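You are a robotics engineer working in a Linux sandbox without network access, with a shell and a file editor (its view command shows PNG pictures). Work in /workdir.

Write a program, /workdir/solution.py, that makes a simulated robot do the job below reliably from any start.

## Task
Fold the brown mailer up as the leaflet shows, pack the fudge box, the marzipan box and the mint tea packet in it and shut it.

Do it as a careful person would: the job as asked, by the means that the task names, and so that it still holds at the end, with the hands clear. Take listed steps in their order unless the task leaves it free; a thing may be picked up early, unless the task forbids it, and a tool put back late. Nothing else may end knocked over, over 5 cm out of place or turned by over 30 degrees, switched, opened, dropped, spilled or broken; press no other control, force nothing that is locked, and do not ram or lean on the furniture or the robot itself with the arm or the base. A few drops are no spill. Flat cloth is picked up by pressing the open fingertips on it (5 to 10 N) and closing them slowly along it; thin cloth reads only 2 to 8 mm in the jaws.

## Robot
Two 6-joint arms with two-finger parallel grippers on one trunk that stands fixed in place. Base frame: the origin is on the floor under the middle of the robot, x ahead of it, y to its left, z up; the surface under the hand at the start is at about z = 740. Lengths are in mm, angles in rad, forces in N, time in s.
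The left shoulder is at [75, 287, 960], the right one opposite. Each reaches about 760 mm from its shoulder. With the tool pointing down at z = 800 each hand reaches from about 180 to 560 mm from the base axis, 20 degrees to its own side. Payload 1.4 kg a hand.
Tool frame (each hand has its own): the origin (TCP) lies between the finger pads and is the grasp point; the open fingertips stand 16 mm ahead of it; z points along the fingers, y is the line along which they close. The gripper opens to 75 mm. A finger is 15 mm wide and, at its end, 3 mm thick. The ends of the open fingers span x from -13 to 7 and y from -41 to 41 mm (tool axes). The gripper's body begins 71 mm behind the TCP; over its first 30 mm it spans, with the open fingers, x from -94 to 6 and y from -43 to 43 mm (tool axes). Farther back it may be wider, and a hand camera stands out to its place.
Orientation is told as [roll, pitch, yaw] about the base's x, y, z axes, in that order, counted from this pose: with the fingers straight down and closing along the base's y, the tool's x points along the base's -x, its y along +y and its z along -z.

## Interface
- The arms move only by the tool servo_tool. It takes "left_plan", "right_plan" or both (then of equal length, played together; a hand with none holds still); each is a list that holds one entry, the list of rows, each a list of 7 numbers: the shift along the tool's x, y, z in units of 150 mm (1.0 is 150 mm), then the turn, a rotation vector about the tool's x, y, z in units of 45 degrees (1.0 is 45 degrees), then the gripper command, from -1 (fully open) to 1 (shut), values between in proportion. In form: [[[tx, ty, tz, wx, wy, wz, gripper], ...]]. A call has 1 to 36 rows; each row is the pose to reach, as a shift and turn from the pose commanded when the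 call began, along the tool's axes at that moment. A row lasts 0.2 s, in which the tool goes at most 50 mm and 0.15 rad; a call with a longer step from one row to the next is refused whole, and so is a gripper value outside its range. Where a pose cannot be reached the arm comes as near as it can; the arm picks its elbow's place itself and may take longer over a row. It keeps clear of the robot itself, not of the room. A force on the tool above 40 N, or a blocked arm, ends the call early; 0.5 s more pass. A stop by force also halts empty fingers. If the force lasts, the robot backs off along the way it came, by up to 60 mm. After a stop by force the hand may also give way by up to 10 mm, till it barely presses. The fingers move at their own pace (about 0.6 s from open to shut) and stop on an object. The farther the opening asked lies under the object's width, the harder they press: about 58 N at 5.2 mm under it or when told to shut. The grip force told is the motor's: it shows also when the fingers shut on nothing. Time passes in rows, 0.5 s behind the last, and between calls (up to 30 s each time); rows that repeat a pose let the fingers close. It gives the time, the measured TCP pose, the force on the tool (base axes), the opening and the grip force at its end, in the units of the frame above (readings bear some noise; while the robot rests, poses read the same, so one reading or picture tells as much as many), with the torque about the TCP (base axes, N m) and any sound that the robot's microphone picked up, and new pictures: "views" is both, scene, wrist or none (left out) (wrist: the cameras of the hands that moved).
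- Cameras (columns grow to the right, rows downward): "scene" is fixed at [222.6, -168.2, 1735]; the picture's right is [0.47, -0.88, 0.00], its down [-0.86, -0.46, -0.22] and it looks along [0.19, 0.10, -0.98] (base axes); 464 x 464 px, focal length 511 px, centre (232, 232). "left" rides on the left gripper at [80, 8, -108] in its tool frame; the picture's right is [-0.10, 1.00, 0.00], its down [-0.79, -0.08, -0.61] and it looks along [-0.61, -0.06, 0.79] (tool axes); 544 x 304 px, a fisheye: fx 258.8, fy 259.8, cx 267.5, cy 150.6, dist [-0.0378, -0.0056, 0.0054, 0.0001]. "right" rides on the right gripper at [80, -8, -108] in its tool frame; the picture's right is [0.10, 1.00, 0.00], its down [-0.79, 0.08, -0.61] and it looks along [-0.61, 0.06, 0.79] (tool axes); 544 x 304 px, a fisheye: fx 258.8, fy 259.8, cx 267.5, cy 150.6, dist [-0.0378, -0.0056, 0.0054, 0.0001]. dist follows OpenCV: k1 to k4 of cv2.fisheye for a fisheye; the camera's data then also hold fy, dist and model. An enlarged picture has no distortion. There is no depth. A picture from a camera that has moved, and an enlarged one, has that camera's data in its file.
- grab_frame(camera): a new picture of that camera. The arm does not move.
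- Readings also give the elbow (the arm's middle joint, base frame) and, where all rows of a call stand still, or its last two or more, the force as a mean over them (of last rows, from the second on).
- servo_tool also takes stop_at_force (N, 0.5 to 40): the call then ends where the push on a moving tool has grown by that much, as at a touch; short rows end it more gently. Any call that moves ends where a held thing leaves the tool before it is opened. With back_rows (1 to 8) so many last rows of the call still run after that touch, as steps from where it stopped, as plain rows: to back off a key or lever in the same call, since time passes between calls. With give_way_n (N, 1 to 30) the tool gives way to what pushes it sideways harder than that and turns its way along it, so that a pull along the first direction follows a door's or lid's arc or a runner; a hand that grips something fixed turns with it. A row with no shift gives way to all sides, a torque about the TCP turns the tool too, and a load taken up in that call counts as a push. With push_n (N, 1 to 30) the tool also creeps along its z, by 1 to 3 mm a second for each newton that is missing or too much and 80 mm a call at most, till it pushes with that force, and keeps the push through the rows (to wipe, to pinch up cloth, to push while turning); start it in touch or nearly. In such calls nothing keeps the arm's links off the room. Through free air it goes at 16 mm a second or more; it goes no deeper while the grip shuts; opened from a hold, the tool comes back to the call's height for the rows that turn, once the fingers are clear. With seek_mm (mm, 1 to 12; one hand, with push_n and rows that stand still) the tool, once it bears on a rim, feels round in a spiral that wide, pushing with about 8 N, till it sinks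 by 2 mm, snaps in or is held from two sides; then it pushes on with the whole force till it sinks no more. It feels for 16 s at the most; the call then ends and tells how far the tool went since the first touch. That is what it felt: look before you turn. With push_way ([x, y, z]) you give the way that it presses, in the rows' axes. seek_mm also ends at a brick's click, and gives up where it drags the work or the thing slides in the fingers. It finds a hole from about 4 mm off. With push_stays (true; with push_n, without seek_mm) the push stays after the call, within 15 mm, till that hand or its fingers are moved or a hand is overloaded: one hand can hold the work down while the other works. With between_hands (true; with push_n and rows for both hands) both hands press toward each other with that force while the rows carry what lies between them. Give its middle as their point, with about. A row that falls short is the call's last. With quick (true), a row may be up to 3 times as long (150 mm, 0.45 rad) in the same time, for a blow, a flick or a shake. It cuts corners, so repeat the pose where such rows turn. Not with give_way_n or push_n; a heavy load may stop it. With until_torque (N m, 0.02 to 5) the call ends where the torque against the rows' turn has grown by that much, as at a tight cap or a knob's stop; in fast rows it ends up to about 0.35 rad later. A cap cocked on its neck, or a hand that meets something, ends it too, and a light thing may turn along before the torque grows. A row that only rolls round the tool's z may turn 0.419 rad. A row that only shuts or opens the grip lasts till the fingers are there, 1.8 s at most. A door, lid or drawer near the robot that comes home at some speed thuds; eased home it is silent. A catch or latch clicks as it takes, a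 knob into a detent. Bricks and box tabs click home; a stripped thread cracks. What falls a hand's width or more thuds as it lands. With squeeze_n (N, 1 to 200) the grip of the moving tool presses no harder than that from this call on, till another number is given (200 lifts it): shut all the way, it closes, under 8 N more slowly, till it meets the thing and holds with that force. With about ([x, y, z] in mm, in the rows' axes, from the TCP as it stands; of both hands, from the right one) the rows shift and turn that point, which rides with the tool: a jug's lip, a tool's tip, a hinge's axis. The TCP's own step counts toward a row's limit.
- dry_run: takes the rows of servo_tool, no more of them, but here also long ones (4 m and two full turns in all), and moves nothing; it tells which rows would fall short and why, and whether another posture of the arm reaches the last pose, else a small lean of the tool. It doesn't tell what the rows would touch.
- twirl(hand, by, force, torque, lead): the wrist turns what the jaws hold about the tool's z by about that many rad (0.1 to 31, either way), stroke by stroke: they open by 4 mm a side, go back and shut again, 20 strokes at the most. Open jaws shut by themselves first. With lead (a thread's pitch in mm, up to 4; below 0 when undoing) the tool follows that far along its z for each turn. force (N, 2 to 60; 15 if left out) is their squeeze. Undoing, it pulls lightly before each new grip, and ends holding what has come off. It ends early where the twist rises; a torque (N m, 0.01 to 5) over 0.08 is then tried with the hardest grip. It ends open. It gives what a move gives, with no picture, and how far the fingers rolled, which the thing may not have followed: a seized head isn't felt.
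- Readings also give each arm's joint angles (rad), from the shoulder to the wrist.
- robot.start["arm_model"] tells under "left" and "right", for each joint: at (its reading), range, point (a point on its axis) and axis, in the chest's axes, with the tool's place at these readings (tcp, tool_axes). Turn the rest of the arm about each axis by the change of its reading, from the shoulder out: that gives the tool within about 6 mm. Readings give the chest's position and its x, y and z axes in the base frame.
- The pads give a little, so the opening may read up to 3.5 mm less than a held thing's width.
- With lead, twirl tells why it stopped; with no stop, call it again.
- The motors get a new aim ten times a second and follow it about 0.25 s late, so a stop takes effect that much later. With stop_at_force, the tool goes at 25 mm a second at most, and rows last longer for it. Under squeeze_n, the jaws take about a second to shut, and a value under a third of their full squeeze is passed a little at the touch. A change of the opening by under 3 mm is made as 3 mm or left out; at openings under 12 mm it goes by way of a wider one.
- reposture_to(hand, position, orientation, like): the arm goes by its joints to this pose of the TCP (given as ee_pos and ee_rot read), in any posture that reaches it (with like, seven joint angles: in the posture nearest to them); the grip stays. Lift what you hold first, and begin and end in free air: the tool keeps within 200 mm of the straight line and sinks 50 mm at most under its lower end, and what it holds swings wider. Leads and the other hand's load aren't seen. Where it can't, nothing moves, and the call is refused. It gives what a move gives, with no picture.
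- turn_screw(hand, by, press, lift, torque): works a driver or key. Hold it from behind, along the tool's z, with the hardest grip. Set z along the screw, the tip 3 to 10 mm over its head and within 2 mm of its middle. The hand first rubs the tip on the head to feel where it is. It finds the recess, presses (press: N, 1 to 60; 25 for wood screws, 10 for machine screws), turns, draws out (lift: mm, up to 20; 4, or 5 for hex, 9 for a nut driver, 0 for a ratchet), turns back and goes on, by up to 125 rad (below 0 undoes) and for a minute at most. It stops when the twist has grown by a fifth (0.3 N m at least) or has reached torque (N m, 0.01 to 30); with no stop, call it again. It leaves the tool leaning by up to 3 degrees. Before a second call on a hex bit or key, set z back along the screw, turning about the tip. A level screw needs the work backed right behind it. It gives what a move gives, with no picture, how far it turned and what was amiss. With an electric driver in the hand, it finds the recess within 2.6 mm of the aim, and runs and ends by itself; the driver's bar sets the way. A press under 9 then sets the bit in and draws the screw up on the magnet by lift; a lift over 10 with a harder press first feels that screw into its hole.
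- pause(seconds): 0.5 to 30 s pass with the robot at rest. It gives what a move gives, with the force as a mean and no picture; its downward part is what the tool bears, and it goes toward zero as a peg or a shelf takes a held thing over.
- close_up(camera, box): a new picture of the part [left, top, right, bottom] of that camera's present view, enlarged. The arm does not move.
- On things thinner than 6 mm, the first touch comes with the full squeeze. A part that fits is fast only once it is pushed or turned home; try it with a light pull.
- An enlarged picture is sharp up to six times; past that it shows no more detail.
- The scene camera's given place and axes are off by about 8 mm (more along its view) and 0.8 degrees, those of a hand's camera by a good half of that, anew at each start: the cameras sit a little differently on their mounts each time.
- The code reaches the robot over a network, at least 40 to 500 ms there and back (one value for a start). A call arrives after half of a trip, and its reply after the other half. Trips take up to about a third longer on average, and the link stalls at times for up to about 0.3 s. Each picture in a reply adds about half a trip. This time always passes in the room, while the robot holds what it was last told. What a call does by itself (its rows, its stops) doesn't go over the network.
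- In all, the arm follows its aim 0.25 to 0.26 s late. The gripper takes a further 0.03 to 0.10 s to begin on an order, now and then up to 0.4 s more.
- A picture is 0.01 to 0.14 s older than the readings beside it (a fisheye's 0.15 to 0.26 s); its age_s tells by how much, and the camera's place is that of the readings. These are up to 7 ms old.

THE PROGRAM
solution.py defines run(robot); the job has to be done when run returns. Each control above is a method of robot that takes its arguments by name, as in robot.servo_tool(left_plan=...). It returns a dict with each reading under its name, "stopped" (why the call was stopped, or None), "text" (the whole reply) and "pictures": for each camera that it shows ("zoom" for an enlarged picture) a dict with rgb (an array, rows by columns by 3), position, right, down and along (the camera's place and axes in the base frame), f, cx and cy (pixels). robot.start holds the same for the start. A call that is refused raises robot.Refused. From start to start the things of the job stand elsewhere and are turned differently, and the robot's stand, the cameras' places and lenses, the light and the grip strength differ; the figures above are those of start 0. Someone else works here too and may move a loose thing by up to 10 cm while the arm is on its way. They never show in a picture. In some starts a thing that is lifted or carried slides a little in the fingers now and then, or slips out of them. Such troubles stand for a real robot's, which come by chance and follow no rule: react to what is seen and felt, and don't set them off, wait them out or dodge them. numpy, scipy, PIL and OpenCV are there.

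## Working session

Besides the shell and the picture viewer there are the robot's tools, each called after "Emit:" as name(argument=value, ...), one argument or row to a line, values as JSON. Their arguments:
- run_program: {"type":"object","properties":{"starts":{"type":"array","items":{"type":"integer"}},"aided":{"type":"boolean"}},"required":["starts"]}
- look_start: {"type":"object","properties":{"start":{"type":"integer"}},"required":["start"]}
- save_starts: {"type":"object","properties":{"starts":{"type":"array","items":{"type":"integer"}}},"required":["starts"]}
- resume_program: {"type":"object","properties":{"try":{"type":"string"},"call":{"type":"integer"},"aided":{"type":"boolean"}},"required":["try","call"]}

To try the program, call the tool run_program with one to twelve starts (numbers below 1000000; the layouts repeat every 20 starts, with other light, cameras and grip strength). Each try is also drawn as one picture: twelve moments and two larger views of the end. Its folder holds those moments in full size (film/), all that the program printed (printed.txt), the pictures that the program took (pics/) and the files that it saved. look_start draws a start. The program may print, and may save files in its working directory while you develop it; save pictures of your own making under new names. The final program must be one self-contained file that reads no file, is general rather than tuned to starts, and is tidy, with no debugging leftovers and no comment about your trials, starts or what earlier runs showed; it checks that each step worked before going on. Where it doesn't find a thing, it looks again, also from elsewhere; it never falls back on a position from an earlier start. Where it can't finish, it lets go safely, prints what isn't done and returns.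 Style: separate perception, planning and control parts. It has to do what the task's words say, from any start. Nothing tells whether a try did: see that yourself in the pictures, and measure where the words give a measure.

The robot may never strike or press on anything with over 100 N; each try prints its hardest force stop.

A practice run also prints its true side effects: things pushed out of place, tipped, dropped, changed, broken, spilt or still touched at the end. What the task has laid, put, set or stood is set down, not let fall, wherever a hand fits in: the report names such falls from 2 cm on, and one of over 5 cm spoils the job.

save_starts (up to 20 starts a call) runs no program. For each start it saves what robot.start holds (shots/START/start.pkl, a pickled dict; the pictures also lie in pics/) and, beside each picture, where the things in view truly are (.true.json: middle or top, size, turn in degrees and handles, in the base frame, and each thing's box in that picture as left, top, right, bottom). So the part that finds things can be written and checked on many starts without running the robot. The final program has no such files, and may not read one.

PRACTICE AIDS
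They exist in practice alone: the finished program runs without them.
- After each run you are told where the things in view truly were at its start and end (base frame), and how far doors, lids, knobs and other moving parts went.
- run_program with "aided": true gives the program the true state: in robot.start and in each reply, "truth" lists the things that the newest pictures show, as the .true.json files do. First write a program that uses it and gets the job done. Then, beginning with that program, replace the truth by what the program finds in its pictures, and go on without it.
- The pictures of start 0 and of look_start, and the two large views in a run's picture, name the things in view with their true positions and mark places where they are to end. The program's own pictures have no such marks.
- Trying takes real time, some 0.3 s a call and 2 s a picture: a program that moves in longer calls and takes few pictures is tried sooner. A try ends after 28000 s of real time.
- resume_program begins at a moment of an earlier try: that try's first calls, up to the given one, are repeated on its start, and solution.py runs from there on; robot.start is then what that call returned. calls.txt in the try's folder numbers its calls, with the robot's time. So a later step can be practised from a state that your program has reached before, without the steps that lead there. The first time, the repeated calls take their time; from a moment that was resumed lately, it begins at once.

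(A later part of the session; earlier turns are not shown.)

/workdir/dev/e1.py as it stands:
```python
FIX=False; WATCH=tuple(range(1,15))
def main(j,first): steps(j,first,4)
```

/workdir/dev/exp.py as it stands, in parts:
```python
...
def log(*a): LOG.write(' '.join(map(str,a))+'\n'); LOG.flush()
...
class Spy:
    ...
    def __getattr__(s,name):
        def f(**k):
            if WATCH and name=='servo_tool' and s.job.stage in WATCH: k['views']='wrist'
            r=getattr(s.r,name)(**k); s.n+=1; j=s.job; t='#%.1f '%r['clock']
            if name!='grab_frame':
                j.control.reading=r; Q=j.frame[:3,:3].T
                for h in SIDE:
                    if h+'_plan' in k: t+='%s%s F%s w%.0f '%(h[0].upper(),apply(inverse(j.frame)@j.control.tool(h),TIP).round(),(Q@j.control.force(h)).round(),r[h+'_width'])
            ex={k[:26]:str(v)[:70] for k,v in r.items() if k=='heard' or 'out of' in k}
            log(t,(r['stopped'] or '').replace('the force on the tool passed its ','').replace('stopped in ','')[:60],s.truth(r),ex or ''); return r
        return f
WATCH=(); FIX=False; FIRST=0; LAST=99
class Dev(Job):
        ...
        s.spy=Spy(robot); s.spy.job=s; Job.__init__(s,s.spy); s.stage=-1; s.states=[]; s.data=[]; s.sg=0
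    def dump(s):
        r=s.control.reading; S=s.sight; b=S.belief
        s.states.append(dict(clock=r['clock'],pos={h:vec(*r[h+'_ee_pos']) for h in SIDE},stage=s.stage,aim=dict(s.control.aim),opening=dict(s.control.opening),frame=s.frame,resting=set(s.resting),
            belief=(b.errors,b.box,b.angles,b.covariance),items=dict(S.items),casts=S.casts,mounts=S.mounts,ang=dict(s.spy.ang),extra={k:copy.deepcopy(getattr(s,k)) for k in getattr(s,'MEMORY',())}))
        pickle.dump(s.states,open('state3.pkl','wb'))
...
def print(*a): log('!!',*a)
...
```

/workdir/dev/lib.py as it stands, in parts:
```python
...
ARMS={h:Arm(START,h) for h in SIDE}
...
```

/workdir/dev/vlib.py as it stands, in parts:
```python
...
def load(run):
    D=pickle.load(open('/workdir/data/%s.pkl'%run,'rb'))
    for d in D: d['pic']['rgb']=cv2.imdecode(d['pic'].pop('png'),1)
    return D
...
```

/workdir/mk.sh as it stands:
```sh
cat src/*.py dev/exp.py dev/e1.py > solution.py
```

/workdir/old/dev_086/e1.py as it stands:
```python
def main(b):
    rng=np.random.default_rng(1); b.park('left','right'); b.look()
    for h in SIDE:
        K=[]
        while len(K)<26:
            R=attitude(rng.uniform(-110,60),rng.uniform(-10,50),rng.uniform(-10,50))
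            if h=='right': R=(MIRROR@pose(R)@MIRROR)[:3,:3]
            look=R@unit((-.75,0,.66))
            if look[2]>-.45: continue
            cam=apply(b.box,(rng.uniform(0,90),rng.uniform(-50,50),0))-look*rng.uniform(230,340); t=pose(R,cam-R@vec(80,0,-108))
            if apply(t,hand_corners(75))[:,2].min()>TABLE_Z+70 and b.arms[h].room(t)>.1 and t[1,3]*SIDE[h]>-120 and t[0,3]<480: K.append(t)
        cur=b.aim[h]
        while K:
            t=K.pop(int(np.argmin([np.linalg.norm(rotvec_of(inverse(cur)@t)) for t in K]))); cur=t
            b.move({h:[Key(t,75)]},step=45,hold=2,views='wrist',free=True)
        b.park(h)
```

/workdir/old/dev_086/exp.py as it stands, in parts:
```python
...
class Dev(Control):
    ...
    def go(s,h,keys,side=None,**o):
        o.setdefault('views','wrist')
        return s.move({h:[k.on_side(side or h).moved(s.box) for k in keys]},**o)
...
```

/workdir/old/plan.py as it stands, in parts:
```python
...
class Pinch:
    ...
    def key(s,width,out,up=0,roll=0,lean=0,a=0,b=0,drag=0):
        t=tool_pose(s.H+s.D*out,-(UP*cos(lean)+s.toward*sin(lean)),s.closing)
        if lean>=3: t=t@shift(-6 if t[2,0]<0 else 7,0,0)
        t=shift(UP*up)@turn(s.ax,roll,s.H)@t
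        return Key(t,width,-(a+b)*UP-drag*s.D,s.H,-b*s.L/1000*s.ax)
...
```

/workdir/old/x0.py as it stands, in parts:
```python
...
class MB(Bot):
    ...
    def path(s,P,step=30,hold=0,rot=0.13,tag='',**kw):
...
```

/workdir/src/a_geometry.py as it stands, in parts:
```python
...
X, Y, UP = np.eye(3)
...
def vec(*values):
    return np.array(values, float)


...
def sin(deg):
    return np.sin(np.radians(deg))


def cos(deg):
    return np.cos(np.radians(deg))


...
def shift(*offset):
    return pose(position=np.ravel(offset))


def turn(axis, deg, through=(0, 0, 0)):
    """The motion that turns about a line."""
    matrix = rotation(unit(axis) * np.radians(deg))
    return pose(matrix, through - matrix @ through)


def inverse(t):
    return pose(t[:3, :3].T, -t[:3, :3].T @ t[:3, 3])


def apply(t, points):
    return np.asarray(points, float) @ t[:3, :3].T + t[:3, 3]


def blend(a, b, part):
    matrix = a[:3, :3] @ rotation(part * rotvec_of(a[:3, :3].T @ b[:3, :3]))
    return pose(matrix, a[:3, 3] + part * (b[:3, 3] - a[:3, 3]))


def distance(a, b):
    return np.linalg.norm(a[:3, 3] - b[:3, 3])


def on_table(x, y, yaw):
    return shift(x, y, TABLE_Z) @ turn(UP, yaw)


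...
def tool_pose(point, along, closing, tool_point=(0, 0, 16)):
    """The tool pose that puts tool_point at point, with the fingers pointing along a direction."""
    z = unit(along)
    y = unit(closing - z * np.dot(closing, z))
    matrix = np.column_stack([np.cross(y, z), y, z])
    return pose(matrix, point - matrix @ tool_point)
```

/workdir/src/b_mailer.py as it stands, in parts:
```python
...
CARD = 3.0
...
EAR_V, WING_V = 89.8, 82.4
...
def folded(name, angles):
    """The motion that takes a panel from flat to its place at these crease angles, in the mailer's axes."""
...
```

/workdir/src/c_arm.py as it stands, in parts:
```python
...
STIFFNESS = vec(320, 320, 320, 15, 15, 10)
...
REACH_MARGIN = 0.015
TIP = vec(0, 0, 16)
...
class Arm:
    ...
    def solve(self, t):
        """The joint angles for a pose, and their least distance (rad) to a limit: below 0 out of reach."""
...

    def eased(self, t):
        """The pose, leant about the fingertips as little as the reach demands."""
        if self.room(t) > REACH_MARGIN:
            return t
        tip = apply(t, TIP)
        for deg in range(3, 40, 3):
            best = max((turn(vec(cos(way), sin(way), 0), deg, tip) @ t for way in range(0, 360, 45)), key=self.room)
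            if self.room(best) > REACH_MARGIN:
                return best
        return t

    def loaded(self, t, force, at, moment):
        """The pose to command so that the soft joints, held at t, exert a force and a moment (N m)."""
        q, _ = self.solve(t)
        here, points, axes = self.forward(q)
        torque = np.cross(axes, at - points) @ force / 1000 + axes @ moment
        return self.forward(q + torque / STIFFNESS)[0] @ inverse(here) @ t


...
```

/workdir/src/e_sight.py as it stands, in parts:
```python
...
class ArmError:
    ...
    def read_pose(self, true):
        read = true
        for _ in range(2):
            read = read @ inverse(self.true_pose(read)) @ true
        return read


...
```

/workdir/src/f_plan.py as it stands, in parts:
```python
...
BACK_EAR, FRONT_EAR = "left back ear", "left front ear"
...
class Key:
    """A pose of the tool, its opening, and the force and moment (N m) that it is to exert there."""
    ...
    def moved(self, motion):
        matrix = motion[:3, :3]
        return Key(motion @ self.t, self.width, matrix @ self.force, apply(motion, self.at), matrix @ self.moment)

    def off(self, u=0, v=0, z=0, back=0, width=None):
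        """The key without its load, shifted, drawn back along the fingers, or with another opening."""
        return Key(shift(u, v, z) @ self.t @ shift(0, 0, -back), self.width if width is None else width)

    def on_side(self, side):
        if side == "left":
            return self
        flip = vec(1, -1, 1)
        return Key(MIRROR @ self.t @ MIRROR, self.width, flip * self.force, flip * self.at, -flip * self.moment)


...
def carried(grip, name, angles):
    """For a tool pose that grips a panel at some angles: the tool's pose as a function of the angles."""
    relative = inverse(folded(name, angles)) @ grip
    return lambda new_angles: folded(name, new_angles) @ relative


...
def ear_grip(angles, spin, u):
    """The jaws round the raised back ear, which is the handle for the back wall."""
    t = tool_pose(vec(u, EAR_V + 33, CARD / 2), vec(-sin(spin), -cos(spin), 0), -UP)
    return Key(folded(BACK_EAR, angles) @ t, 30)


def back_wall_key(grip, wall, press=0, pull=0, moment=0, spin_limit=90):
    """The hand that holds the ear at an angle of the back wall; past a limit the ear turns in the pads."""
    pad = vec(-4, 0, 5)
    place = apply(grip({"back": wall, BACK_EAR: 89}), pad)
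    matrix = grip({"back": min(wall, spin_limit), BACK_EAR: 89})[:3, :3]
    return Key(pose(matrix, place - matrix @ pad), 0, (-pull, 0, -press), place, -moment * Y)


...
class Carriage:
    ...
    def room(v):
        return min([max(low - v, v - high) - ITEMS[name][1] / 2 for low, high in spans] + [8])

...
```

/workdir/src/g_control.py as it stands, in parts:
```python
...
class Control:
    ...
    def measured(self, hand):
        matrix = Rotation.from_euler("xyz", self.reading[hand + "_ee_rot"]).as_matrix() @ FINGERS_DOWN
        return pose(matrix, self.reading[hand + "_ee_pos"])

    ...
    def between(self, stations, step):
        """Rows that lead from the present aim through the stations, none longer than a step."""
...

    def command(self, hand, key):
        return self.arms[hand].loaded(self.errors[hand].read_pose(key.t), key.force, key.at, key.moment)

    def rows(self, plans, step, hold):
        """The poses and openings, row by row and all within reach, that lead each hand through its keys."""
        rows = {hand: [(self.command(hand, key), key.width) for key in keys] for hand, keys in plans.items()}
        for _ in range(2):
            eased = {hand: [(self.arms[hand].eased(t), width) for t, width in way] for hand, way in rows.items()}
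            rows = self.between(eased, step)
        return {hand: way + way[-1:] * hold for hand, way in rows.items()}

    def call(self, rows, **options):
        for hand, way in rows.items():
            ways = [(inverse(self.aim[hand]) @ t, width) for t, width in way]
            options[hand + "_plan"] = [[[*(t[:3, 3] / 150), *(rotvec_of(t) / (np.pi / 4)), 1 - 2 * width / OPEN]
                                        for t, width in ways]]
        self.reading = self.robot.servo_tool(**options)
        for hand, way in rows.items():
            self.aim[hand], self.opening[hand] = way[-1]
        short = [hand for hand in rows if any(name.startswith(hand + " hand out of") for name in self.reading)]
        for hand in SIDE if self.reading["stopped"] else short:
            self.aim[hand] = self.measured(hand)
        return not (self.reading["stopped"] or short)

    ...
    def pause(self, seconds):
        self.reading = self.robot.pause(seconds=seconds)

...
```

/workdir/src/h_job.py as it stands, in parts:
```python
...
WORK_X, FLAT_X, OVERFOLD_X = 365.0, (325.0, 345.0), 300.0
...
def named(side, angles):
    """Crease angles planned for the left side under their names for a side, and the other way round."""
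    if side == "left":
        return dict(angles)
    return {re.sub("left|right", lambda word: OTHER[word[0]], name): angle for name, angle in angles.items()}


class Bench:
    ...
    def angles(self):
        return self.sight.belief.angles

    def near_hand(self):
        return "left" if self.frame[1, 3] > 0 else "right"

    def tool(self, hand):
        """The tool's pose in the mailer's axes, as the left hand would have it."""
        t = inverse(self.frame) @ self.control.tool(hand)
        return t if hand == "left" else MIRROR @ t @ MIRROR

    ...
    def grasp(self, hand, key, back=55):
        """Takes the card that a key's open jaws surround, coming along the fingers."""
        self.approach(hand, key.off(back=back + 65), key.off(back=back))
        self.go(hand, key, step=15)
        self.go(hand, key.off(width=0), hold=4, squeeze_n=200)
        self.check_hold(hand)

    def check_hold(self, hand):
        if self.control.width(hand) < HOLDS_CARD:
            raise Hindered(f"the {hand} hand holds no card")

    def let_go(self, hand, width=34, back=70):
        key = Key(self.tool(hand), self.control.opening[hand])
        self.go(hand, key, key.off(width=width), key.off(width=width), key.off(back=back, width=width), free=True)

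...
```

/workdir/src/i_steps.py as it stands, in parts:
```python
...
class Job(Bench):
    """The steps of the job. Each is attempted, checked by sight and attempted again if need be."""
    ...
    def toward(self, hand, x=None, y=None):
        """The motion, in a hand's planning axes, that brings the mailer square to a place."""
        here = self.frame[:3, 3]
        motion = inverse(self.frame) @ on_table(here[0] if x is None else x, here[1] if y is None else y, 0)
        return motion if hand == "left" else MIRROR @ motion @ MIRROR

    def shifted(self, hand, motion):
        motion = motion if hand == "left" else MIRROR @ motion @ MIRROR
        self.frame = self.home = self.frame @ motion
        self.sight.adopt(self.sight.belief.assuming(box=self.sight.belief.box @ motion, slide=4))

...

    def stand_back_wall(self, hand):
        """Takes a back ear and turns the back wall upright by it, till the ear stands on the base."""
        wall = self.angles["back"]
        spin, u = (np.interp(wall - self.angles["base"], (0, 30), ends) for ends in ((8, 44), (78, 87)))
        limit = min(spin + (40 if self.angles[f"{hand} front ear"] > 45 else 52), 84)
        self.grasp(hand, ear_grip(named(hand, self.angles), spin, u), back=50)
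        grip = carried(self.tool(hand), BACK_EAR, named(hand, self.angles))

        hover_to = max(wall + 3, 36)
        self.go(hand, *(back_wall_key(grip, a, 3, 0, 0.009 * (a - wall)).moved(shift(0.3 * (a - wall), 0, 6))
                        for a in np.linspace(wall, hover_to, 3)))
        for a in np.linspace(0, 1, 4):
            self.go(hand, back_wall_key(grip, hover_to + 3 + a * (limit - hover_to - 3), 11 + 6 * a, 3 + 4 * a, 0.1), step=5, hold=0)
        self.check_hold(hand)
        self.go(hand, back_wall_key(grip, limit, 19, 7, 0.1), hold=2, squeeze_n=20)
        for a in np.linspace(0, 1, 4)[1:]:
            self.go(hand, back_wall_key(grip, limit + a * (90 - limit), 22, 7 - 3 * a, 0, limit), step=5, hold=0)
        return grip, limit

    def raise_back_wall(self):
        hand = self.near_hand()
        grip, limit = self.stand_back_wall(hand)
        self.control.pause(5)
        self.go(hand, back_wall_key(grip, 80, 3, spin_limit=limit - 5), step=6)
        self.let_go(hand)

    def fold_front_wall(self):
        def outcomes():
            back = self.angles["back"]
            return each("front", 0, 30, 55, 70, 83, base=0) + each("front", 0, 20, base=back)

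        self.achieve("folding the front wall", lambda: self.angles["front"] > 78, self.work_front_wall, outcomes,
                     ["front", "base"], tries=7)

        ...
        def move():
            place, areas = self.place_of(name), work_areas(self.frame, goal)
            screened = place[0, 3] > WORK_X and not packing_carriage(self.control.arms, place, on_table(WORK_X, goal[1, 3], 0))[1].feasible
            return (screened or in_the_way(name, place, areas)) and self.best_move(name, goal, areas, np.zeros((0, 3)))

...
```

Emit:
resume_program(
  try="097_start3",
  call=70,
  aided=true,
)

```text
start 3: the program ran to its end; ended at 282 s after 45 calls; force stops 4, the hardest at 56 N; side effects: none; picture: runs/098_start3/film.png
truly, at the start (base frame, mm): brown mailer middle [354.0, 169.0, 741.0], turned -89.0 degrees; fudge box middle [527.0, 356.0, 749.0], turned -118.0 degrees; brown mailer inside top [358.0, 169.0, 743.0], turned -89.0 degrees; marzipan box middle [283.0, -158.0, 749.0], turned 78.0 degrees; mint tea packet middle [540.0, -65.0, 749.0], turned 156.0 degrees; brown mailer left front ear middle [262.0, 283.0, 741.0], turned to -0.0 degrees (shut 90.0, open 0.0); brown mailer left outer wall middle [351.0, 294.0, 741.0], turned to -0.0 degrees (shut 90.0, open 0.0); brown mailer left wall top middle [350.0, 329.0, 741.0], turned to 0.0 degrees (shut 90.0, open 0.0); brown mailer right inner wall middle [359.0, -25.0, 741.0], turned to 0.0 degrees (shut 90.0, open 0.0); brown mailer right front ear middle [268.0, 50.0, 741.0], turned to -0.0 degrees (shut 90.0, open 0.0); brown mailer front wall middle [264.0, 167.0, 741.0], turned to 0.0 degrees (shut 90.0, open 0.0); brown mailer right wall top middle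 [358.0, 9.0, 741.0], turned to 0.0 degrees (shut 90.0, open 0.0); brown mailer left inner wall middle [349.0, 363.0, 741.0], turned to 0.0 degrees (shut 90.0, open 0.0); brown mailer right outer wall middle [357.0, 44.0, 741.0], turned to -0.0 degrees (shut 90.0, open 0.0); brown mailer left back ear middle [440.0, 287.0, 741.0], turned to 0.0 degrees (shut 90.0, open 0.0); brown mailer back wall middle [445.0, 171.0, 741.0], turned to -0.0 degrees (shut 90.0, open 0.0)
truly, at the end (base frame, mm): brown mailer middle [338.0, 123.0, 769.0], turned -90.0 degrees; fudge box middle [528.0, 354.0, 749.0], turned -179.0 degrees; brown mailer inside top [342.0, 123.0, 768.0], turned -90.0 degrees; marzipan box middle [283.0, -158.0, 749.0], turned 78.0 degrees; mint tea packet middle [532.0, -91.0, 749.0], turned -180.0 degrees; brown mailer left front ear middle [260.0, 240.0, 810.0], turned to 0.0 degrees (shut 90.0, open 0.0); brown mailer right front ear middle [258.0, 7.0, 810.0], turned to 0.3 degrees (shut 90.0, open 0.0); brown mailer left inner wall middle [340.0, 317.0, 769.0], turned to -0.0 degrees (shut 90.0, open 0.0); brown mailer right inner wall middle [337.0, -71.0, 769.0], turned to 0.0 degrees (shut 90.0, open 0.0); brown mailer left wall top middle [339.0, 283.0, 769.0], turned to -0.0 degrees (shut 90.0, open 0.0); brown mailer right wall top middle [337.0, -37.0, 769.0], turned to -0.0 degrees (shut 90.0, open 0.0); brown mailer left outer wall middle [339.0, 248.0, 769.0], turned to 0.1 degrees (shut 90.0, open 0.0); brown mailer right outer wall middle [337.0, -2.0, 769.0], turned to 0.0 degrees (shut 90.0, open 0.0); brown mailer right back ear middle [420.0, 32.0, 768.0], turned to 89.0 degrees (shut 90.0, open 0.0); brown mailer left back ear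 middle [422.0, 212.0, 768.0], turned to 89.9 degrees (shut 90.0, open 0.0); brown mailer front wall middle [258.0, 123.0, 810.0], turned to 0.3 degrees (shut 90.0, open 0.0)
truly, parts that move: brown mailer left front ear turns from 90 (shut) to 0 (open) degrees: -0 at the start, -0 to -0 on the way, 0 at the end; brown mailer left outer wall turns from 90 (shut) to 0 (open) degrees: -0 at the start, -0 to 4.5 on the way, 0.1 at the end; brown mailer left wall top turns from 90 (shut) to 0 (open) degrees: 0 at the start, -0.1 to 0 on the way, -0 at the end; brown mailer right inner wall turns from 90 (shut) to 0 (open) degrees: 0 at the start, 0 to 0 on the way, 0 at the end; brown mailer right front ear turns from 90 (shut) to 0 (open) degrees: -0 at the start, -0 to 0.3 on the way, 0.3 at the end; brown mailer front wall turns from 90 (shut) to 0 (open) degrees: 0 at the start, 0 to 1.2 on the way, 0.3 at the end; brown mailer right wall top turns from 90 (shut) to 0 (open) degrees: 0 at the start, -0.1 to 0 on the way, -0 at the end; brown mailer left inner wall turns from 90 (shut) to 0 (open) degrees: 0 at the start, -0.1 to 0 on the way, -0 at the end
```

```bash
cd /workdir; ./lg "" 150 4-4 | head -40
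```

```text
--- 098_start3
resume 0.6 097_start3/sta stage 3
== 4 raise the back wall
71 L[83 89 84] F[-1 1 2] w39 M[347 121]1
 glance sh0.98/74 [-2 0 0] d[0 1]0.1
72 L[78 89 36] F[-1 1 3] w30
73 L[77 89 34] F[-7 2 0] w2
74 L[54 91 39] F[-1 1 4] w2 M[343 121]1 t1 back=31
75 L[51 90 35] F[1 1 18] w2 M[348 121]1 back=39
76 L[44 91 32] F[-1 1 21] w2 back=46
77 L[38 92 28] F[-1 2 20] w2 back=52
78 L[47 91 34] F[-2 1 11] w2 row 4 (left hand): limit at 46 N (the readings are from afte M[351 121]0
!! raising the back wall: stopped in row 4 (left hand): the force on the tool passed its limit at 46 N (the readings are from after the stop); the com
79 L[-5 91 79] F[4 -1 -2] w26 M[346 120]1 back=18
80 L[-42 213 171] F[-4 -2 -1] w75 R[-40 -209 174] F[0 0 -1] w75
S@80 n2 sh0.96 back=18~0.5 d[-2 0]-0.3
81 L[78 90 87] F[-2 1 2] w30
 glance sh0.92/71 [-2 0 0] d[0 0]-0.5
82 L[70 91 38] F[-1 1 2] w30
83 L[70 91 37] F[1 0 4] w2 M[346 121]0
84 L[52 92 39] F[3 0 3] w2 M[335 122]0 back=33
85 L[45 93 37] F[3 2 23] w2 back=37
86 L[31 94 31] F[-2 2 28] w2 back=51
87 L[34 93 36] F[-7 1 21] w2 row 5 (left hand): limit at 49 N (the readings are from afte back=56
!! raising the back wall: stopped in row 5 (left hand): the force on the tool passed its limit at 49 N (the readings are from after the stop); the com
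88 L[1 93 92] F[1 0 -4] w26 M[332 122]0 t23 back=22
89 L[-40 213 172] F[-5 -1 -1] w75 R[-40 -211 174] F[5 3 1] w75
S@89 n2 sh0.96 back=23~0.6
90 L[82 90 83] F[-1 0 2] w30
 glance sh0.97/68 [-3 -1 0]
91 L[74 89 34] F[-5 2 2] w30
92 L[75 89 33] F[-6 1 2] w2 M[332 121]-1 t23
93 L[30 94 36] F[-6 2 23] w2 M[297 127]-2 back=28
94 L[35 93 30] F[-4 1 26] w2 M[298 127]-2 t4 back=25
95 L[34 94 27] F[-3 2 26] w2 M[298 127]-2 t5
96 L[36 94 22] F[1 3 27] w2 Lout=2 M[299 127]-2 t11
97 L[53 93 23] F[-5 1 20] w2 row 4 (left hand): limit at 53 N (the readings are from afte Lbe=92 Lout=4 M[303 126]-2 t23 back=23
!! raising the back wall: stopped in row 4 (left hand): the force on the tool passed its limit at 53 N (the readings are from after the stop); the com
98 L[9 92 73] F[4 -1 -2] w26 Lbe=90 Lout=0
99 L[-43 213 173] F[-5 -1 -1] w75 R[-42 -211 174] F[5 2 1] w75
```

```bash
cd /workdir; ls runs/098_start3/pics | head -30; python3 - <<'Q'
import json,glob
for f in sorted(glob.glob('runs/098_start3/pics/*left.json'))[:22]:
    d=json.load(open(f)); print(f[-14:],[round(x) for x in d['position']],[round(x,2) for x in d['along']])
Q
cat tmp/v.py | head -30
```

```text
096_left.json
096_left.png
096_right.json
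096_right.png
097_left.json
097_left.png
099_left.json
099_left.png
100_left.json
100_left.png
101_left.json
101_left.png
102_left.json
102_left.png
103_left.json
103_left.png
104_left.json
104_left.png
106_left.json
106_left.png
107_left.json
107_left.png
108_left.json
108_left.png
108_right.json
108_right.png
109_left.json
109_left.png
110_left.json
110_left.png
/096_left.json [226, 386, 1022] [0.58, -0.4, -0.71]
/097_left.json [366, 225, 957] [0.47, -0.1, -0.88]
/099_left.json [364, 225, 909] [0.47, -0.1, -0.88]
/100_left.json [362, 225, 907] [0.47, -0.1, -0.88]
/101_left.json [277, 225, 855] [0.88, -0.09, -0.47]
/102_left.json [267, 224, 838] [0.92, -0.09, -0.38]
/103_left.json [254, 224, 820] [0.96, -0.09, -0.27]
/104_left.json [243, 225, 800] [0.98, -0.09, -0.17]
/106_left.json [252, 223, 801] [0.99, -0.08, -0.13]
/107_left.json [200, 224, 851] [0.98, -0.09, -0.16]
/108_left.json [227, 386, 1025] [0.57, -0.38, -0.73]
/109_left.json [372, 224, 964] [0.4, -0.1, -0.91]
/110_left.json [366, 225, 915] [0.4, -0.1, -0.91]
/112_left.json [366, 225, 915] [0.4, -0.1, -0.91]
/113_left.json [314, 226, 898] [0.62, -0.1, -0.77]
/114_left.json [300, 226, 890] [0.67, -0.1, -0.74]
/115_left.json [264, 226, 861] [0.82, -0.1, -0.56]
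/116_left.json [258, 225, 852] [0.88, -0.09, -0.47]
/117_left.json [226, 226, 912] [0.86, -0.1, -0.49]
/118_left.json [230, 386, 1025] [0.57, -0.38, -0.73]
/120_left.json [350, 225, 958] [0.46, -0.11, -0.88]
/121_left.json [346, 225, 908] [0.46, -0.11, -0.88]
import sys,glob,pickle,numpy as np,cv2
# v.py [run] cams scale cols idx...   (film = last film frame)
a=sys.argv[1:]; d=sorted(glob.glob('/workdir/runs/'+(a[0] if a[0]!='-' else '')+'*'))[-1]; sc=float(a[2]); cols=int(a[3])
ims=[]
for c in a[1].split(','):
    fs=sorted(glob.glob(d+'/film/*.png')) if c=='film' else sorted(glob.glob(d+'/pics/*_'+c+'.png'))
    for i in (a[4:] or ['-1']):
        if -len(fs)<=int(i)<len(fs):
            im=cv2.imread(fs[int(i)]); im=im[:,120:520] if c=='film' else im
            cv2.putText(im,fs[int(i)].split('/')[-1][:-4],(3,14),0,.5,(0,255,255)); ims.append(cv2.resize(im,None,fx=sc,fy=sc,interpolation=cv2.INTER_AREA if sc<1 else cv2.INTER_CUBIC))
rows=[ims[i:i+cols] for i in range(0,len(ims),cols)]
W=max(sum(i.shape[1] for i in r) for r in rows); out=[]
for r in rows:
    H=max(i.shape[0] for i in r); o=np.zeros((H,W,3),np.uint8); x=0
    for i in r: o[:i.shape[0],x:x+i.shape[1]]=i; x+=i.shape[1]
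    out.append(o)
cv2.imwrite('/workdir/tmp/a.png',np.vstack(out))
```

```bash
cd /workdir; python3 - <<'Q'
p='dev/exp.py'; s=open(p).read()
s=s.replace("""            ex={k[:26]""","""                    if h+'_plan' in k and JOINT: t+='J%s '%h[0]; s.pend=h
            ex={k[:26]""")
s=s.replace("WATCH=(); FIX=False;","JOINT=False; WATCH=(); FIX=False;")
s=s.replace("""    def dump(s):""","""    def move(s,plans,**k):
        try: return Job.move(s,plans,**k)
        finally:
            for h in plans if JOINT else ():
                c=s.control; A=c.arms[h]; key=plans[h][-1]; q=lambda t: A.solve(t)[0]; rd=c.errors[h].read_pose(key.t); cm=c.command(h,key)
                log('   want',apply(inverse(s.frame)@key.t,TIP).round(),'ff',((q(cm)-q(rd))*STIFFNESS)[1:4].round(1),'act',((q(c.aim[h])-q(c.measured(h)))*STIFFNESS)[1:4].round(1),'eased %.1f'%distance(cm,c.aim[h]),'room %.2f'%A.room(cm),'lean %.0f/%.0f'%tuple(np.degrees(np.arcsin(t[0,2])) for t in (c.tool(h),key.t)))
    def dump(s):""",1)
open(p,'w').write(s)
open('dev/e1.py','w').write('''FIX=False; WATCH=tuple(range(1,15)); JOINT=True
def main(j,first):
    j.stage=4; log('== 4'); j.raise_back_wall()
''')
Q
sh mk.sh
```

```text
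(no output)
```

Emit:
resume_program(
  try="097_start3",
  call=70,
  aided=true,
)

```text
start 3: the program ran to its end; ended at 204 s after 8 calls; force stops 1, the hardest at 45 N; side effects: gift box left back ear is still touched; picture: runs/099_start3/film.png
truly, at the start (base frame, mm): brown mailer middle [354.0, 169.0, 741.0], turned -89.0 degrees; fudge box middle [527.0, 356.0, 749.0], turned -118.0 degrees; brown mailer inside top [358.0, 169.0, 743.0], turned -89.0 degrees; marzipan box middle [283.0, -158.0, 749.0], turned 78.0 degrees; mint tea packet middle [540.0, -65.0, 749.0], turned 156.0 degrees; brown mailer left front ear middle [262.0, 283.0, 741.0], turned to -0.0 degrees (shut 90.0, open 0.0); brown mailer left outer wall middle [351.0, 294.0, 741.0], turned to -0.0 degrees (shut 90.0, open 0.0); brown mailer left wall top middle [350.0, 329.0, 741.0], turned to 0.0 degrees (shut 90.0, open 0.0); brown mailer right inner wall middle [359.0, -25.0, 741.0], turned to 0.0 degrees (shut 90.0, open 0.0); brown mailer right front ear middle [268.0, 50.0, 741.0], turned to -0.0 degrees (shut 90.0, open 0.0); brown mailer front wall middle [264.0, 167.0, 741.0], turned to 0.0 degrees (shut 90.0, open 0.0); brown mailer right wall top middle [358.0, 9.0, 741.0], turned to 0.0 degrees (shut 90.0, open 0.0); brown mailer left inner wall middle [349.0, 363.0, 741.0], turned to 0.0 degrees (shut 90.0, open 0.0); brown mailer right outer wall middle [357.0, 44.0, 741.0], turned to -0.0 degrees (shut 90.0, open 0.0); brown mailer left back ear middle [440.0, 287.0, 741.0], turned to 0.0 degrees (shut 90.0, open 0.0); brown mailer back wall middle [445.0, 171.0, 741.0], turned to -0.0 degrees (shut 90.0, open 0.0)
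truly, at the end (base frame, mm): brown mailer middle [349.0, 121.0, 742.0], turned -90.0 degrees; fudge box middle [528.0, 354.0, 749.0], turned -179.0 degrees; brown mailer inside top [353.0, 121.0, 743.0], turned -90.0 degrees; marzipan box middle [283.0, -158.0, 749.0], turned 78.0 degrees; mint tea packet middle [532.0, -91.0, 749.0], turned -180.0 degrees; brown mailer left back ear middle [406.0, 211.0, 781.0], turned to 90.5 degrees (shut 90.0, open 0.0); brown mailer left outer wall middle [349.0, 246.0, 742.0], turned to 0.0 degrees (shut 90.0, open 0.0); brown mailer left wall top middle [349.0, 281.0, 742.0], turned to 0.0 degrees (shut 90.0, open 0.0); brown mailer back wall middle [428.0, 121.0, 767.0], turned to 52.3 degrees (shut 90.0, open 0.0); brown mailer left lid wing middle [482.0, 226.0, 837.0], turned to 0.1 degrees (shut 90.0, open 0.0); brown mailer left inner wall middle [349.0, 315.0, 742.0], turned to -0.0 degrees (shut 90.0, open 0.0); brown mailer left front ear middle [260.0, 237.0, 742.0], turned to 0.0 degrees (shut 90.0, open 0.0); brown mailer lid middle [482.0, 121.0, 837.0], turned to -0.1 degrees (shut 90.0, open 0.0); brown mailer front wall middle [259.0, 121.0, 742.0], turned to 1.1 degrees (shut 90.0, open 0.0); brown mailer right back ear middle [406.0, 31.0, 781.0], turned to 89.2 degrees (shut 90.0, open 0.0); brown mailer right inner wall middle [349.0, -73.0, 742.0], turned to 0.0 degrees (shut 90.0, open 0.0)
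truly, parts that move: brown mailer left front ear turns from 90 (shut) to 0 (open) degrees: -0 at the start, -0 to -0 on the way, 0 at the end; brown mailer left outer wall turns from 90 (shut) to 0 (open) degrees: -0 at the start, -0 to -0 on the way, 0 at the end; brown mailer left wall top turns from 90 (shut) to 0 (open) degrees: 0 at the start, 0 to 0 on the way, 0 at the end; brown mailer right inner wall turns from 90 (shut) to 0 (open) degrees: 0 at the start, 0 to 0 on the way, 0 at the end; brown mailer right front ear turns from 90 (shut) to 0 (open) degrees: -0 at the start, -0 to -0 on the way, 0 at the end; brown mailer front wall turns from 90 (shut) to 0 (open) degrees: 0 at the start, 0 to 1.2 on the way, 1.1 at the end; brown mailer right wall top turns from 90 (shut) to 0 (open) degrees: 0 at the start, 0 to 0 on the way, -0 at the end; brown mailer left inner wall turns from 90 (shut) to 0 (open) degrees: 0 at the start, 0 to 0 on the way, -0 at the end
```

```bash
cd /workdir; ./lg "" 150 4-4 | head -40
```

```text
--- 099_start3
resume 0.6 097_start3/sta stage 3
== 4
71 L[83 89 84] F[-1 1 2] w39 Jl M[347 121]1
 want [85 90 84] ff [0 0 0] act [1.3 -3.1 0.1] eased 0.8 room 0.25 lean -8/-8
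 glance sh0.98/74 [-2 0 0] d[0 1]0.1
72 L[78 89 36] F[-1 1 3] w30 Jl
 want [78 90 34] ff [0 0 0] act [-0.1 1.5 -0.1] eased 0.0 room 0.30 lean -8/-8
73 L[77 90 34] F[6 -1 2] w2 Jl M[346 121]1
 want [78 90 34] ff [0 0 0] act [1.2 -2.8 0.1] eased 0.0 room 0.30 lean -8/-8
74 L[51 91 39] F[0 0 5] w2 Jl M[339 122]0 back=31
 want [65 90 44] ff [0.7 0.4 -0.1] act [0.5 -1.9 -0.7] eased 0.0 room 0.46 lean 25/28
75 L[51 90 36] F[-2 1 18] w2 Jl M[347 121]1 back=38
 want [52 90 38] ff [4 3.8 1.5] act [2.4 2.3 1.6] eased 0.0 room 0.27 lean 31/31
76 L[43 91 33] F[-1 1 21] w2 Jl back=45
 want [48 90 37] ff [4.8 4.9 2.2] act [2.9 2.3 2.2] eased 0.0 room 0.15 lean 37/38
77 L[37 92 29] F[-2 1 19] w2 Jl back=52
 want [44 90 35] ff [5.5 5.8 3] act [2.1 3.9 2.7] eased 0.0 room 0.05 lean 43/45
78 L[47 91 35] F[-2 0 10] w2 Jl row 4 (left hand): limit at 45 N (the readings are from afte M[349 121]0
 want [40 90 33] ff [6.3 6.3 3.7] act [0 0 0] eased 82.8 room -0.04 lean 46/52
!! File "solution.py", line 1316, in move
 raise Hindered(self.control.reading["stopped"] or "a pose is out of reach")
<run_path>.Hindered: stopped in row 4 (left hand): the force on the tool passed its limit at 45 N (the readings are from after the stop); the commande
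END stage 4 cpu 0 calls 8 {'Lfe': 0, 'Lout': 0, 'Ltop': 0, 'Rin': 0, 'Rfe': 0, 'front': 1, 'Rtop': 0, 'Lin': 0, 'Rout': 0, 'Lbe': 90, 'back': 52, 'Rbe
```

```bash
cd /workdir; cat dev/lib.py | head -20; cat > tmp/r1.py <<'Q'
import sys; sys.path.insert(0,'/workdir/dev')
from lib import *
def room(h,key,fr):
    k=key.on_side(h).moved(fr); A=ARMS[h]; return A.room(A.loaded(k.t,k.force,k.at,k.moment))
for spin,u,w0,limit in ((8,78,0,60),(44,87,35,84)):
  print('spin',spin)
  ang={'back':w0,BACK_EAR:89}; g=ear_grip(ang,spin,u); grip=carried(g.t,BACK_EAR,ang)
  for x in (325,345,365,385):
    print(x,end=' ')
    for y in (-120,-60,0,60,120):
        fr=on_table(x,y,0)
        print('| y%d'%y,' '.join('%.2f'%room('left',k,fr) for k in (g.off(back=115),g,back_wall_key(grip,limit,19,7,.1),back_wall_key(grip,90,22,4,0,limit))),end=' ')
    print()
Q
python3 tmp/r1.py
```

```text
import sys,glob,pickle,os
for f in sorted(glob.glob('/workdir/src/*.py')): exec(compile(open(f).read(),f,'exec'),globals())
np.set_printoptions(precision=2,suppress=True,linewidth=200)
START=pickle.load(open('/workdir/shots/5/start.pkl','rb'))
ARMS={h:Arm(START,h) for h in SIDE}
def margin(h,keys,box,side=None):
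    m=9
    for k in keys:
        k=k.on_side(side or h).moved(box); a=ARMS[h]
        m=min(m,a.solve(k.t)[1],a.solve(a.loaded(k.t,k.force,k.at,k.moment))[1])
        P=apply(k.t,hand_corners(k.width)); pts=a.forward(a.solve(k.t)[0])[1]
        P=np.vstack([P,pts[3:5]]); r=np.r_[np.zeros(len(P)-2),59,49]
        g=np.hypot(np.maximum(P[:,0]-TRUNK_FRONT,0),np.maximum(P[:,2]-TRUNK_TOP,0))-r
        if g.min()<5: m=min(m,-0.99)
    return m
def rmap(jobs,xs=range(280,401,20),ys=(-60,0,60,120),rs=(-20,0,20)):
    print('x\\y,rot',*['%d,%d'%(y,r) for r in rs for y in ys])
    for x in xs: print(x,*[('| ' if y==ys[0] else '')+'%3d'%np.clip(100*min(margin(j[0],j[1],on_table(x,y,r),*j[2:]) for j in jobs),-99,99) for r in rs for y in ys])
def low(keys): return [int(apply(k.t,hand_corners(k.width))[hand_corners(0)[:,2]<10,2].min()) for k in keys]
def box_cloud(lo,hi):
spin 8
325 | y-120 -0.22 -0.01 -0.09 -0.17 | y-60 -0.25 0.13 -0.10 -0.18 | y0 0.01 0.25 -0.12 -0.20 | y60 0.11 0.33 -0.15 -0.23 | y120 0.16 0.38 -0.18 -0.26 
345 | y-120 -0.24 -0.08 0.00 -0.08 | y-60 -0.24 0.07 -0.01 -0.09 | y0 -0.14 0.18 -0.03 -0.11 | y60 0.02 0.26 -0.06 -0.14 | y120 0.09 0.32 -0.09 -0.17 
365 | y-120 -0.31 -0.15 0.09 0.01 | y-60 -0.23 -0.03 0.08 -0.00 | y0 -0.25 0.11 0.06 -0.02 | y60 -0.12 0.19 0.03 -0.05 | y120 -0.01 0.24 0.01 -0.08 
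385 | y-120 -0.39 -0.22 0.19 0.10 | y-60 -0.25 -0.08 0.17 0.09 | y0 -0.24 0.03 0.15 0.07 | y60 -0.26 0.11 0.13 0.04 | y120 -0.25 0.17 0.10 0.01 
spin 44
325 | y-120 -0.25 0.02 -0.08 -0.09 | y-60 -0.28 0.16 -0.09 -0.10 | y0 -0.00 0.27 -0.10 -0.12 | y60 0.09 0.36 -0.13 -0.14 | y120 0.14 0.41 -0.15 -0.16 
345 | y-120 -0.25 -0.05 0.02 0.00 | y-60 -0.28 0.09 0.00 -0.01 | y0 -0.13 0.21 -0.01 -0.02 | y60 0.01 0.29 -0.03 -0.05 | y120 0.07 0.35 -0.06 -0.07 
365 | y-120 -0.30 -0.12 0.11 0.10 | y-60 -0.27 0.02 0.10 0.08 | y0 -0.29 0.14 0.08 0.07 | y60 -0.11 0.22 0.06 0.05 | y120 -0.02 0.28 0.04 0.03 
385 | y-120 -0.38 -0.19 0.20 0.19 | y-60 -0.26 -0.06 0.19 0.18 | y0 -0.28 0.06 0.17 0.16 | y60 -0.30 0.15 0.15 0.14 | y120 -0.18 0.20 0.14 0.12 
```

```bash
cd /workdir; python3 - <<'Q'
import re
p='src/c_arm.py'; s=open(p).read()
old=s[s.index('    def eased'):s.index('    def loaded')]
new='''    def eased(self, t, command=lambda t: t, margin=REACH_MARGIN):
        """The command for a pose, which is leant about the fingertips as little as the reach demands."""
        if self.room(command(t)) > margin:
            return command(t)
        tip = apply(t, TIP)
        for deg in range(3, 40, 3):
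            best = max((command(turn(vec(cos(way), sin(way), 0), deg, tip) @ t) for way in range(0, 360, 45)), key=self.room)
            if self.room(best) > margin:
                return best
        return command(t)

'''
open(p,'w').write(s.replace(old,new))
p='src/g_control.py'; s=open(p).read()
old=s[s.index('    def command'):s.index('    def call')]
new='''    def command(self, hand, key):
        arm, error = self.arms[hand], self.errors[hand]
        return arm.eased(key.t, lambda t: arm.loaded(error.read_pose(t), key.force, key.at, key.moment))

    def rows(self, plans, step, hold):
        """The poses and openings, row by row and all within reach, that lead each hand through its keys."""
        rows = self.between({hand: [(self.command(hand, key), key.width) for key in keys] for hand, keys in plans.items()}, step)
        rows = self.between({hand: [(self.arms[hand].eased(t, margin=REACH_MARGIN / 3), width) for t, width in way]
                             for hand, way in rows.items()}, step)
        return {hand: way + way[-1:] * hold for hand, way in rows.items()}

'''
open(p,'w').write(s.replace(old,new))
p='src/i_steps.py'; s=open(p).read()
old=s[s.index('    def stand_back_wall'):s.index('    def fold_front_wall')]
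new='''    def stand_back_wall(self, hand):
        """Takes a back ear and turns the back wall upright by it, till the ear stands on the base."""
        wall = self.angles["back"]
        spin, u = (np.interp(wall - self.angles["base"], (0, 30), ends) for ends in ((8, 44), (78, 87)))
        lifted, limit = max(wall + 3, 40), spin + 40
        self.grasp(hand, ear_grip(named(hand, self.angles), spin, u), back=50)
        grip = carried(self.tool(hand), BACK_EAR, named(hand, self.angles))
        way = self.toward(hand, WORK_X + 5)
        self.go(hand, *(back_wall_key(grip, wall + part * (lifted - wall), 3, 0, 0.009 * part * (lifted - wall))
                        .moved(blend(np.eye(4), way, part) @ shift(0.3 * part * (lifted - wall), 0, 8)) for part in (0, 0.5, 1)), step=12)
        self.shifted(hand, way)
        self.go(hand, back_wall_key(grip, lifted + 3, 12, 4, 0.1), back_wall_key(grip, limit, 16, 7, 0.1), step=5)
        self.check_hold(hand)
        self.go(hand, back_wall_key(grip, limit, 17, 7, 0.1), hold=2, squeeze_n=16)
        for a in np.linspace(0, 1, 4)[1:]:
            self.go(hand, back_wall_key(grip, limit + a * (90 - limit), 18, 7 - 3 * a, 0, limit), step=5, hold=0)
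        return grip, limit

    def raise_back_wall(self):
        hand, x = self.near_hand(), self.frame[0, 3]
        grip, limit = self.stand_back_wall(hand)
        self.control.pause(5)
        self.go(hand, back_wall_key(grip, 80, 3, spin_limit=limit - 5), step=6)
        self.shifted(hand, self.toward(hand, x))
        self.go(hand, back_wall_key(grip, 55, 0, spin_limit=limit - 25).moved(shift(4 * UP)), step=10)
        self.let_go(hand)

'''
open(p,'w').write(s.replace(old,new))
p='dev/exp.py'; s=open(p).read()
s=s.replace("""        try: return Job.move(s,plans,**k)""","""        for h,keys in plans.items():
            c=s.control; A=c.arms[h]
            m=min([A.room(A.loaded(c.errors[h].read_pose(q.t),q.force,q.at,q.moment)) for q in keys if np.linalg.norm(q.force)>1]+[1])
            if m<REACH_MARGIN: log('EASED',h[0],'%.2f'%m,traceback.extract_stack()[-4].name,traceback.extract_stack()[-4].lineno)
        try: return Job.move(s,plans,**k)""")
s=s.replace("""                    if h+'_plan' in k and JOINT: t+='J%s '%h[0]; s.pend=h\n""","")
s=s.replace("""'ff',((q(cm)-q(rd))*STIFFNESS)[1:4].round(1),'act',((q(c.aim[h])-q(c.measured(h)))*STIFFNESS)[1:4].round(1),'eased %.1f'%distance(cm,c.aim[h]),""","")
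open(p,'w').write(s)
Q
sh mk.sh
```

```text
(no output)
```

Emit:
resume_program(
  try="097_start3",
  call=70,
  aided=true,
)

```text
start 3: the program ran to its end; ended at 218 s after 13 calls; force stops 0; side effects: none; picture: runs/100_start3/film.png
truly, at the start (base frame, mm): brown mailer middle [354.0, 169.0, 741.0], turned -89.0 degrees; fudge box middle [527.0, 356.0, 749.0], turned -118.0 degrees; brown mailer inside top [358.0, 169.0, 743.0], turned -89.0 degrees; marzipan box middle [283.0, -158.0, 749.0], turned 78.0 degrees; mint tea packet middle [540.0, -65.0, 749.0], turned 156.0 degrees; brown mailer left front ear middle [262.0, 283.0, 741.0], turned to -0.0 degrees (shut 90.0, open 0.0); brown mailer left outer wall middle [351.0, 294.0, 741.0], turned to -0.0 degrees (shut 90.0, open 0.0); brown mailer left wall top middle [350.0, 329.0, 741.0], turned to 0.0 degrees (shut 90.0, open 0.0); brown mailer right inner wall middle [359.0, -25.0, 741.0], turned to 0.0 degrees (shut 90.0, open 0.0); brown mailer right front ear middle [268.0, 50.0, 741.0], turned to -0.0 degrees (shut 90.0, open 0.0); brown mailer front wall middle [264.0, 167.0, 741.0], turned to 0.0 degrees (shut 90.0, open 0.0); brown mailer right wall top middle [358.0, 9.0, 741.0], turned to 0.0 degrees (shut 90.0, open 0.0); brown mailer left inner wall middle [349.0, 363.0, 741.0], turned to 0.0 degrees (shut 90.0, open 0.0); brown mailer right outer wall middle [357.0, 44.0, 741.0], turned to -0.0 degrees (shut 90.0, open 0.0); brown mailer left back ear middle [440.0, 287.0, 741.0], turned to 0.0 degrees (shut 90.0, open 0.0); brown mailer back wall middle [445.0, 171.0, 741.0], turned to -0.0 degrees (shut 90.0, open 0.0)
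truly, at the end (base frame, mm): brown mailer middle [346.0, 116.0, 767.0], turned -88.0 degrees; fudge box middle [528.0, 354.0, 749.0], turned -179.0 degrees; brown mailer inside top [351.0, 116.0, 767.0], turned -88.0 degrees; marzipan box middle [283.0, -158.0, 749.0], turned 78.0 degrees; mint tea packet middle [532.0, -91.0, 749.0], turned -180.0 degrees; brown mailer left outer wall middle [343.0, 241.0, 767.0], turned to 0.2 degrees (shut 90.0, open 0.0); brown mailer left back ear middle [427.0, 210.0, 768.0], turned to 86.5 degrees (shut 90.0, open 0.0); brown mailer left wall top middle [342.0, 276.0, 767.0], turned to -0.1 degrees (shut 90.0, open 0.0); brown mailer left front ear middle [263.0, 230.0, 806.0], turned to 0.0 degrees (shut 90.0, open 0.0); brown mailer left inner wall middle [341.0, 310.0, 767.0], turned to -0.0 degrees (shut 90.0, open 0.0); brown mailer front wall middle [265.0, 114.0, 806.0], turned to 1.1 degrees (shut 90.0, open 0.0); brown mailer right front ear middle [269.0, -2.0, 806.0], turned to 1.3 degrees (shut 90.0, open 0.0); brown mailer back wall middle [431.0, 118.0, 742.0], turned to 25.4 degrees (shut 90.0, open 0.0); brown mailer right inner wall middle [352.0, -78.0, 768.0], turned to 0.1 degrees (shut 90.0, open 0.0); brown mailer right wall top middle [351.0, -44.0, 768.0], turned to 0.2 degrees (shut 90.0, open 0.0); brown mailer right outer wall middle [350.0, -9.0, 767.0], turned to 0.4 degrees (shut 90.0, open 0.0)
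truly, parts that move: brown mailer left front ear turns from 90 (shut) to 0 (open) degrees: -0 at the start, -0 to 0.1 on the way, 0 at the end; brown mailer left outer wall turns from 90 (shut) to 0 (open) degrees: -0 at the start, -0 to 0.2 on the way, 0.2 at the end; brown mailer left wall top turns from 90 (shut) to 0 (open) degrees: 0 at the start, -0.1 to 0 on the way, -0.1 at the end; brown mailer right inner wall turns from 90 (shut) to 0 (open) degrees: 0 at the start, 0 to 0.1 on the way, 0.1 at the end; brown mailer right front ear turns from 90 (shut) to 0 (open) degrees: -0 at the start, -0 to 1.3 on the way, 1.3 at the end; brown mailer front wall turns from 90 (shut) to 0 (open) degrees: 0 at the start, 0 to 1.5 on the way, 1.1 at the end; brown mailer right wall top turns from 90 (shut) to 0 (open) degrees: 0 at the start, 0 to 0.2 on the way, 0.2 at the end; brown mailer left inner wall turns from 90 (shut) to 0 (open) degrees: 0 at the start, 0 to 0 on the way, -0 at the end
```

```bash
cd /workdir; ./lg "" 150 4-4 | head -40
```

```text
--- 100_start3
resume 0.6 097_start3/sta stage 3
== 4
71 L[83 89 84] F[-1 1 2] w39 M[347 121]1
 want [85 90 84] room 0.25 lean -8/-8
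 glance sh0.98/74 [-2 0 0] d[0 1]0.1
72 L[78 89 36] F[-1 1 3] w30
 want [78 90 34] room 0.30 lean -8/-8
73 L[77 90 34] F[6 -1 2] w2 M[346 121]1
 want [78 90 34] room 0.30 lean -8/-8
74 L[79 88 41] F[0 0 4] w2 M[361 120]0 t2 back=24
 want [89 88 46] room 0.55 lean 29/32
75 L[39 91 29] F[1 2 22] w2 M[362 120]0 back=36
 want [47 90 37] room 0.19 lean 38/40
76 L[40 90 31] F[4 1 19] w3
 want [47 90 37] room 0.19 lean 39/40
77 L[39 90 29] F[6 1 18] w3
 want [36 90 31] room 0.13 lean 40/40
78 L[35 91 25] F[5 2 19] w3 back=40
 want [27 90 24] room 0.10 lean 42/40
79 L[30 91 17] F[4 2 21] w3 M[361 120]0 back=44
 want [20 90 14] room 0.08 lean 42/40
80 back=60
81 L[23 90 17] F[1 0 -3] w3 M[354 119]1 back=56
 want [24 90 21] room 0.31 lean 35/35
82 L[40 89 36] F[-6 0 1] w2 Lbe=86 M[341 116]2 t3 back=34
 want [36 90 38] room 0.46 lean 16/15
83 L[22 87 100] F[1 1 -4] w34 M[346 116]2 t25 back=25
 want [21 89 104] room 0.50 lean 16/16
END stage 4 cpu 0 calls 13 {'Lfe': 0, 'Lout': 0, 'Ltop': 0, 'Rin': 0, 'Rfe': 1, 'front': 1, 'Rtop': 0, 'Lin': 0, 'Rout': 0, 'Lbe': 86, 'back': 25, 'Rb
```

```bash
cd /workdir; cat > tmp/r1.py <<'Q'
import sys; sys.path.insert(0,'/workdir/dev')
from lib import *
def room(h,key,fr):
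    k=key.on_side(h).moved(fr); A=ARMS[h]; return A.room(A.loaded(k.t,k.force,k.at,k.moment))
def K(slope,lean):
    spin=slope-lean
    return Key(folded(BACK_EAR,{'back':slope,BACK_EAR:89})@tool_pose(vec(84,EAR_V+42,CARD/2),vec(-sin(spin),-cos(spin),0),-UP,(-4,0,5)),30)
for x in (315,325,345,365):
    print(x,end=' ')
    for y in (-120,-60,0,120):
        fr=on_table(x,y,0)
        print('| y%d'%y,' '.join('%3.0f'%(100*room('left',k,fr)) for k in (K(0,4).off(back=115),K(0,4).off(back=50),K(0,4),K(0,-4),K(32,-4),K(50,40),K(82,36),K(82,42))),end=' ')
    print()
Q
python3 tmp/r1.py; python3 - <<'Q'
import json,glob
for i in range(20):
    t=json.load(open(glob.glob('/workdir/shots/%d/pics/*scene.true.json'%i)[0]))
    t=t if isinstance(t,list) else t.get('things',t)
    print(i,[(x['name'][:8],x.get('centre') or x.get('middle')) for x in t if 'mailer' not in x['name'] and not any(k in x['name'] for k in ('fudge','marz','mint'))])
    if i>2: break
Q
```

```text
315 | y-120   8  15  18   8  15  13   3   1 | y-60  22  29  32  22  29  13   3   1 | y0  33  40  43  33  40  13   3   1 | y120  47  54  56  47  54  13   3   1 
325 | y-120   5  12  15   4  12  18   8   6 | y-60  19  26  29  19  26  18   8   6 | y0  30  37  40  30  37  18   8   6 | y120  44  51  54  43  51  18   8   6 
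345 | y-120 -10   6   9  -2   6  28  18  16 | y-60  13  20  23  12  20  28  18  16 | y0  25  31  34  23  31  28  18  16 | y120  38  45  48  37  45  28  18  16 
365 | y-120  -9  -0   2  -9  -1  38  28  26 | y-60   7  14  16   5  13  38  28  26 | y0  18  25  28  16  25  38  28  26 | y120  32  39  41  30  38  38  28  26 
0 [('long sla', [361.0, -403.0, 770.0])]
1 []
2 []
3 []
```

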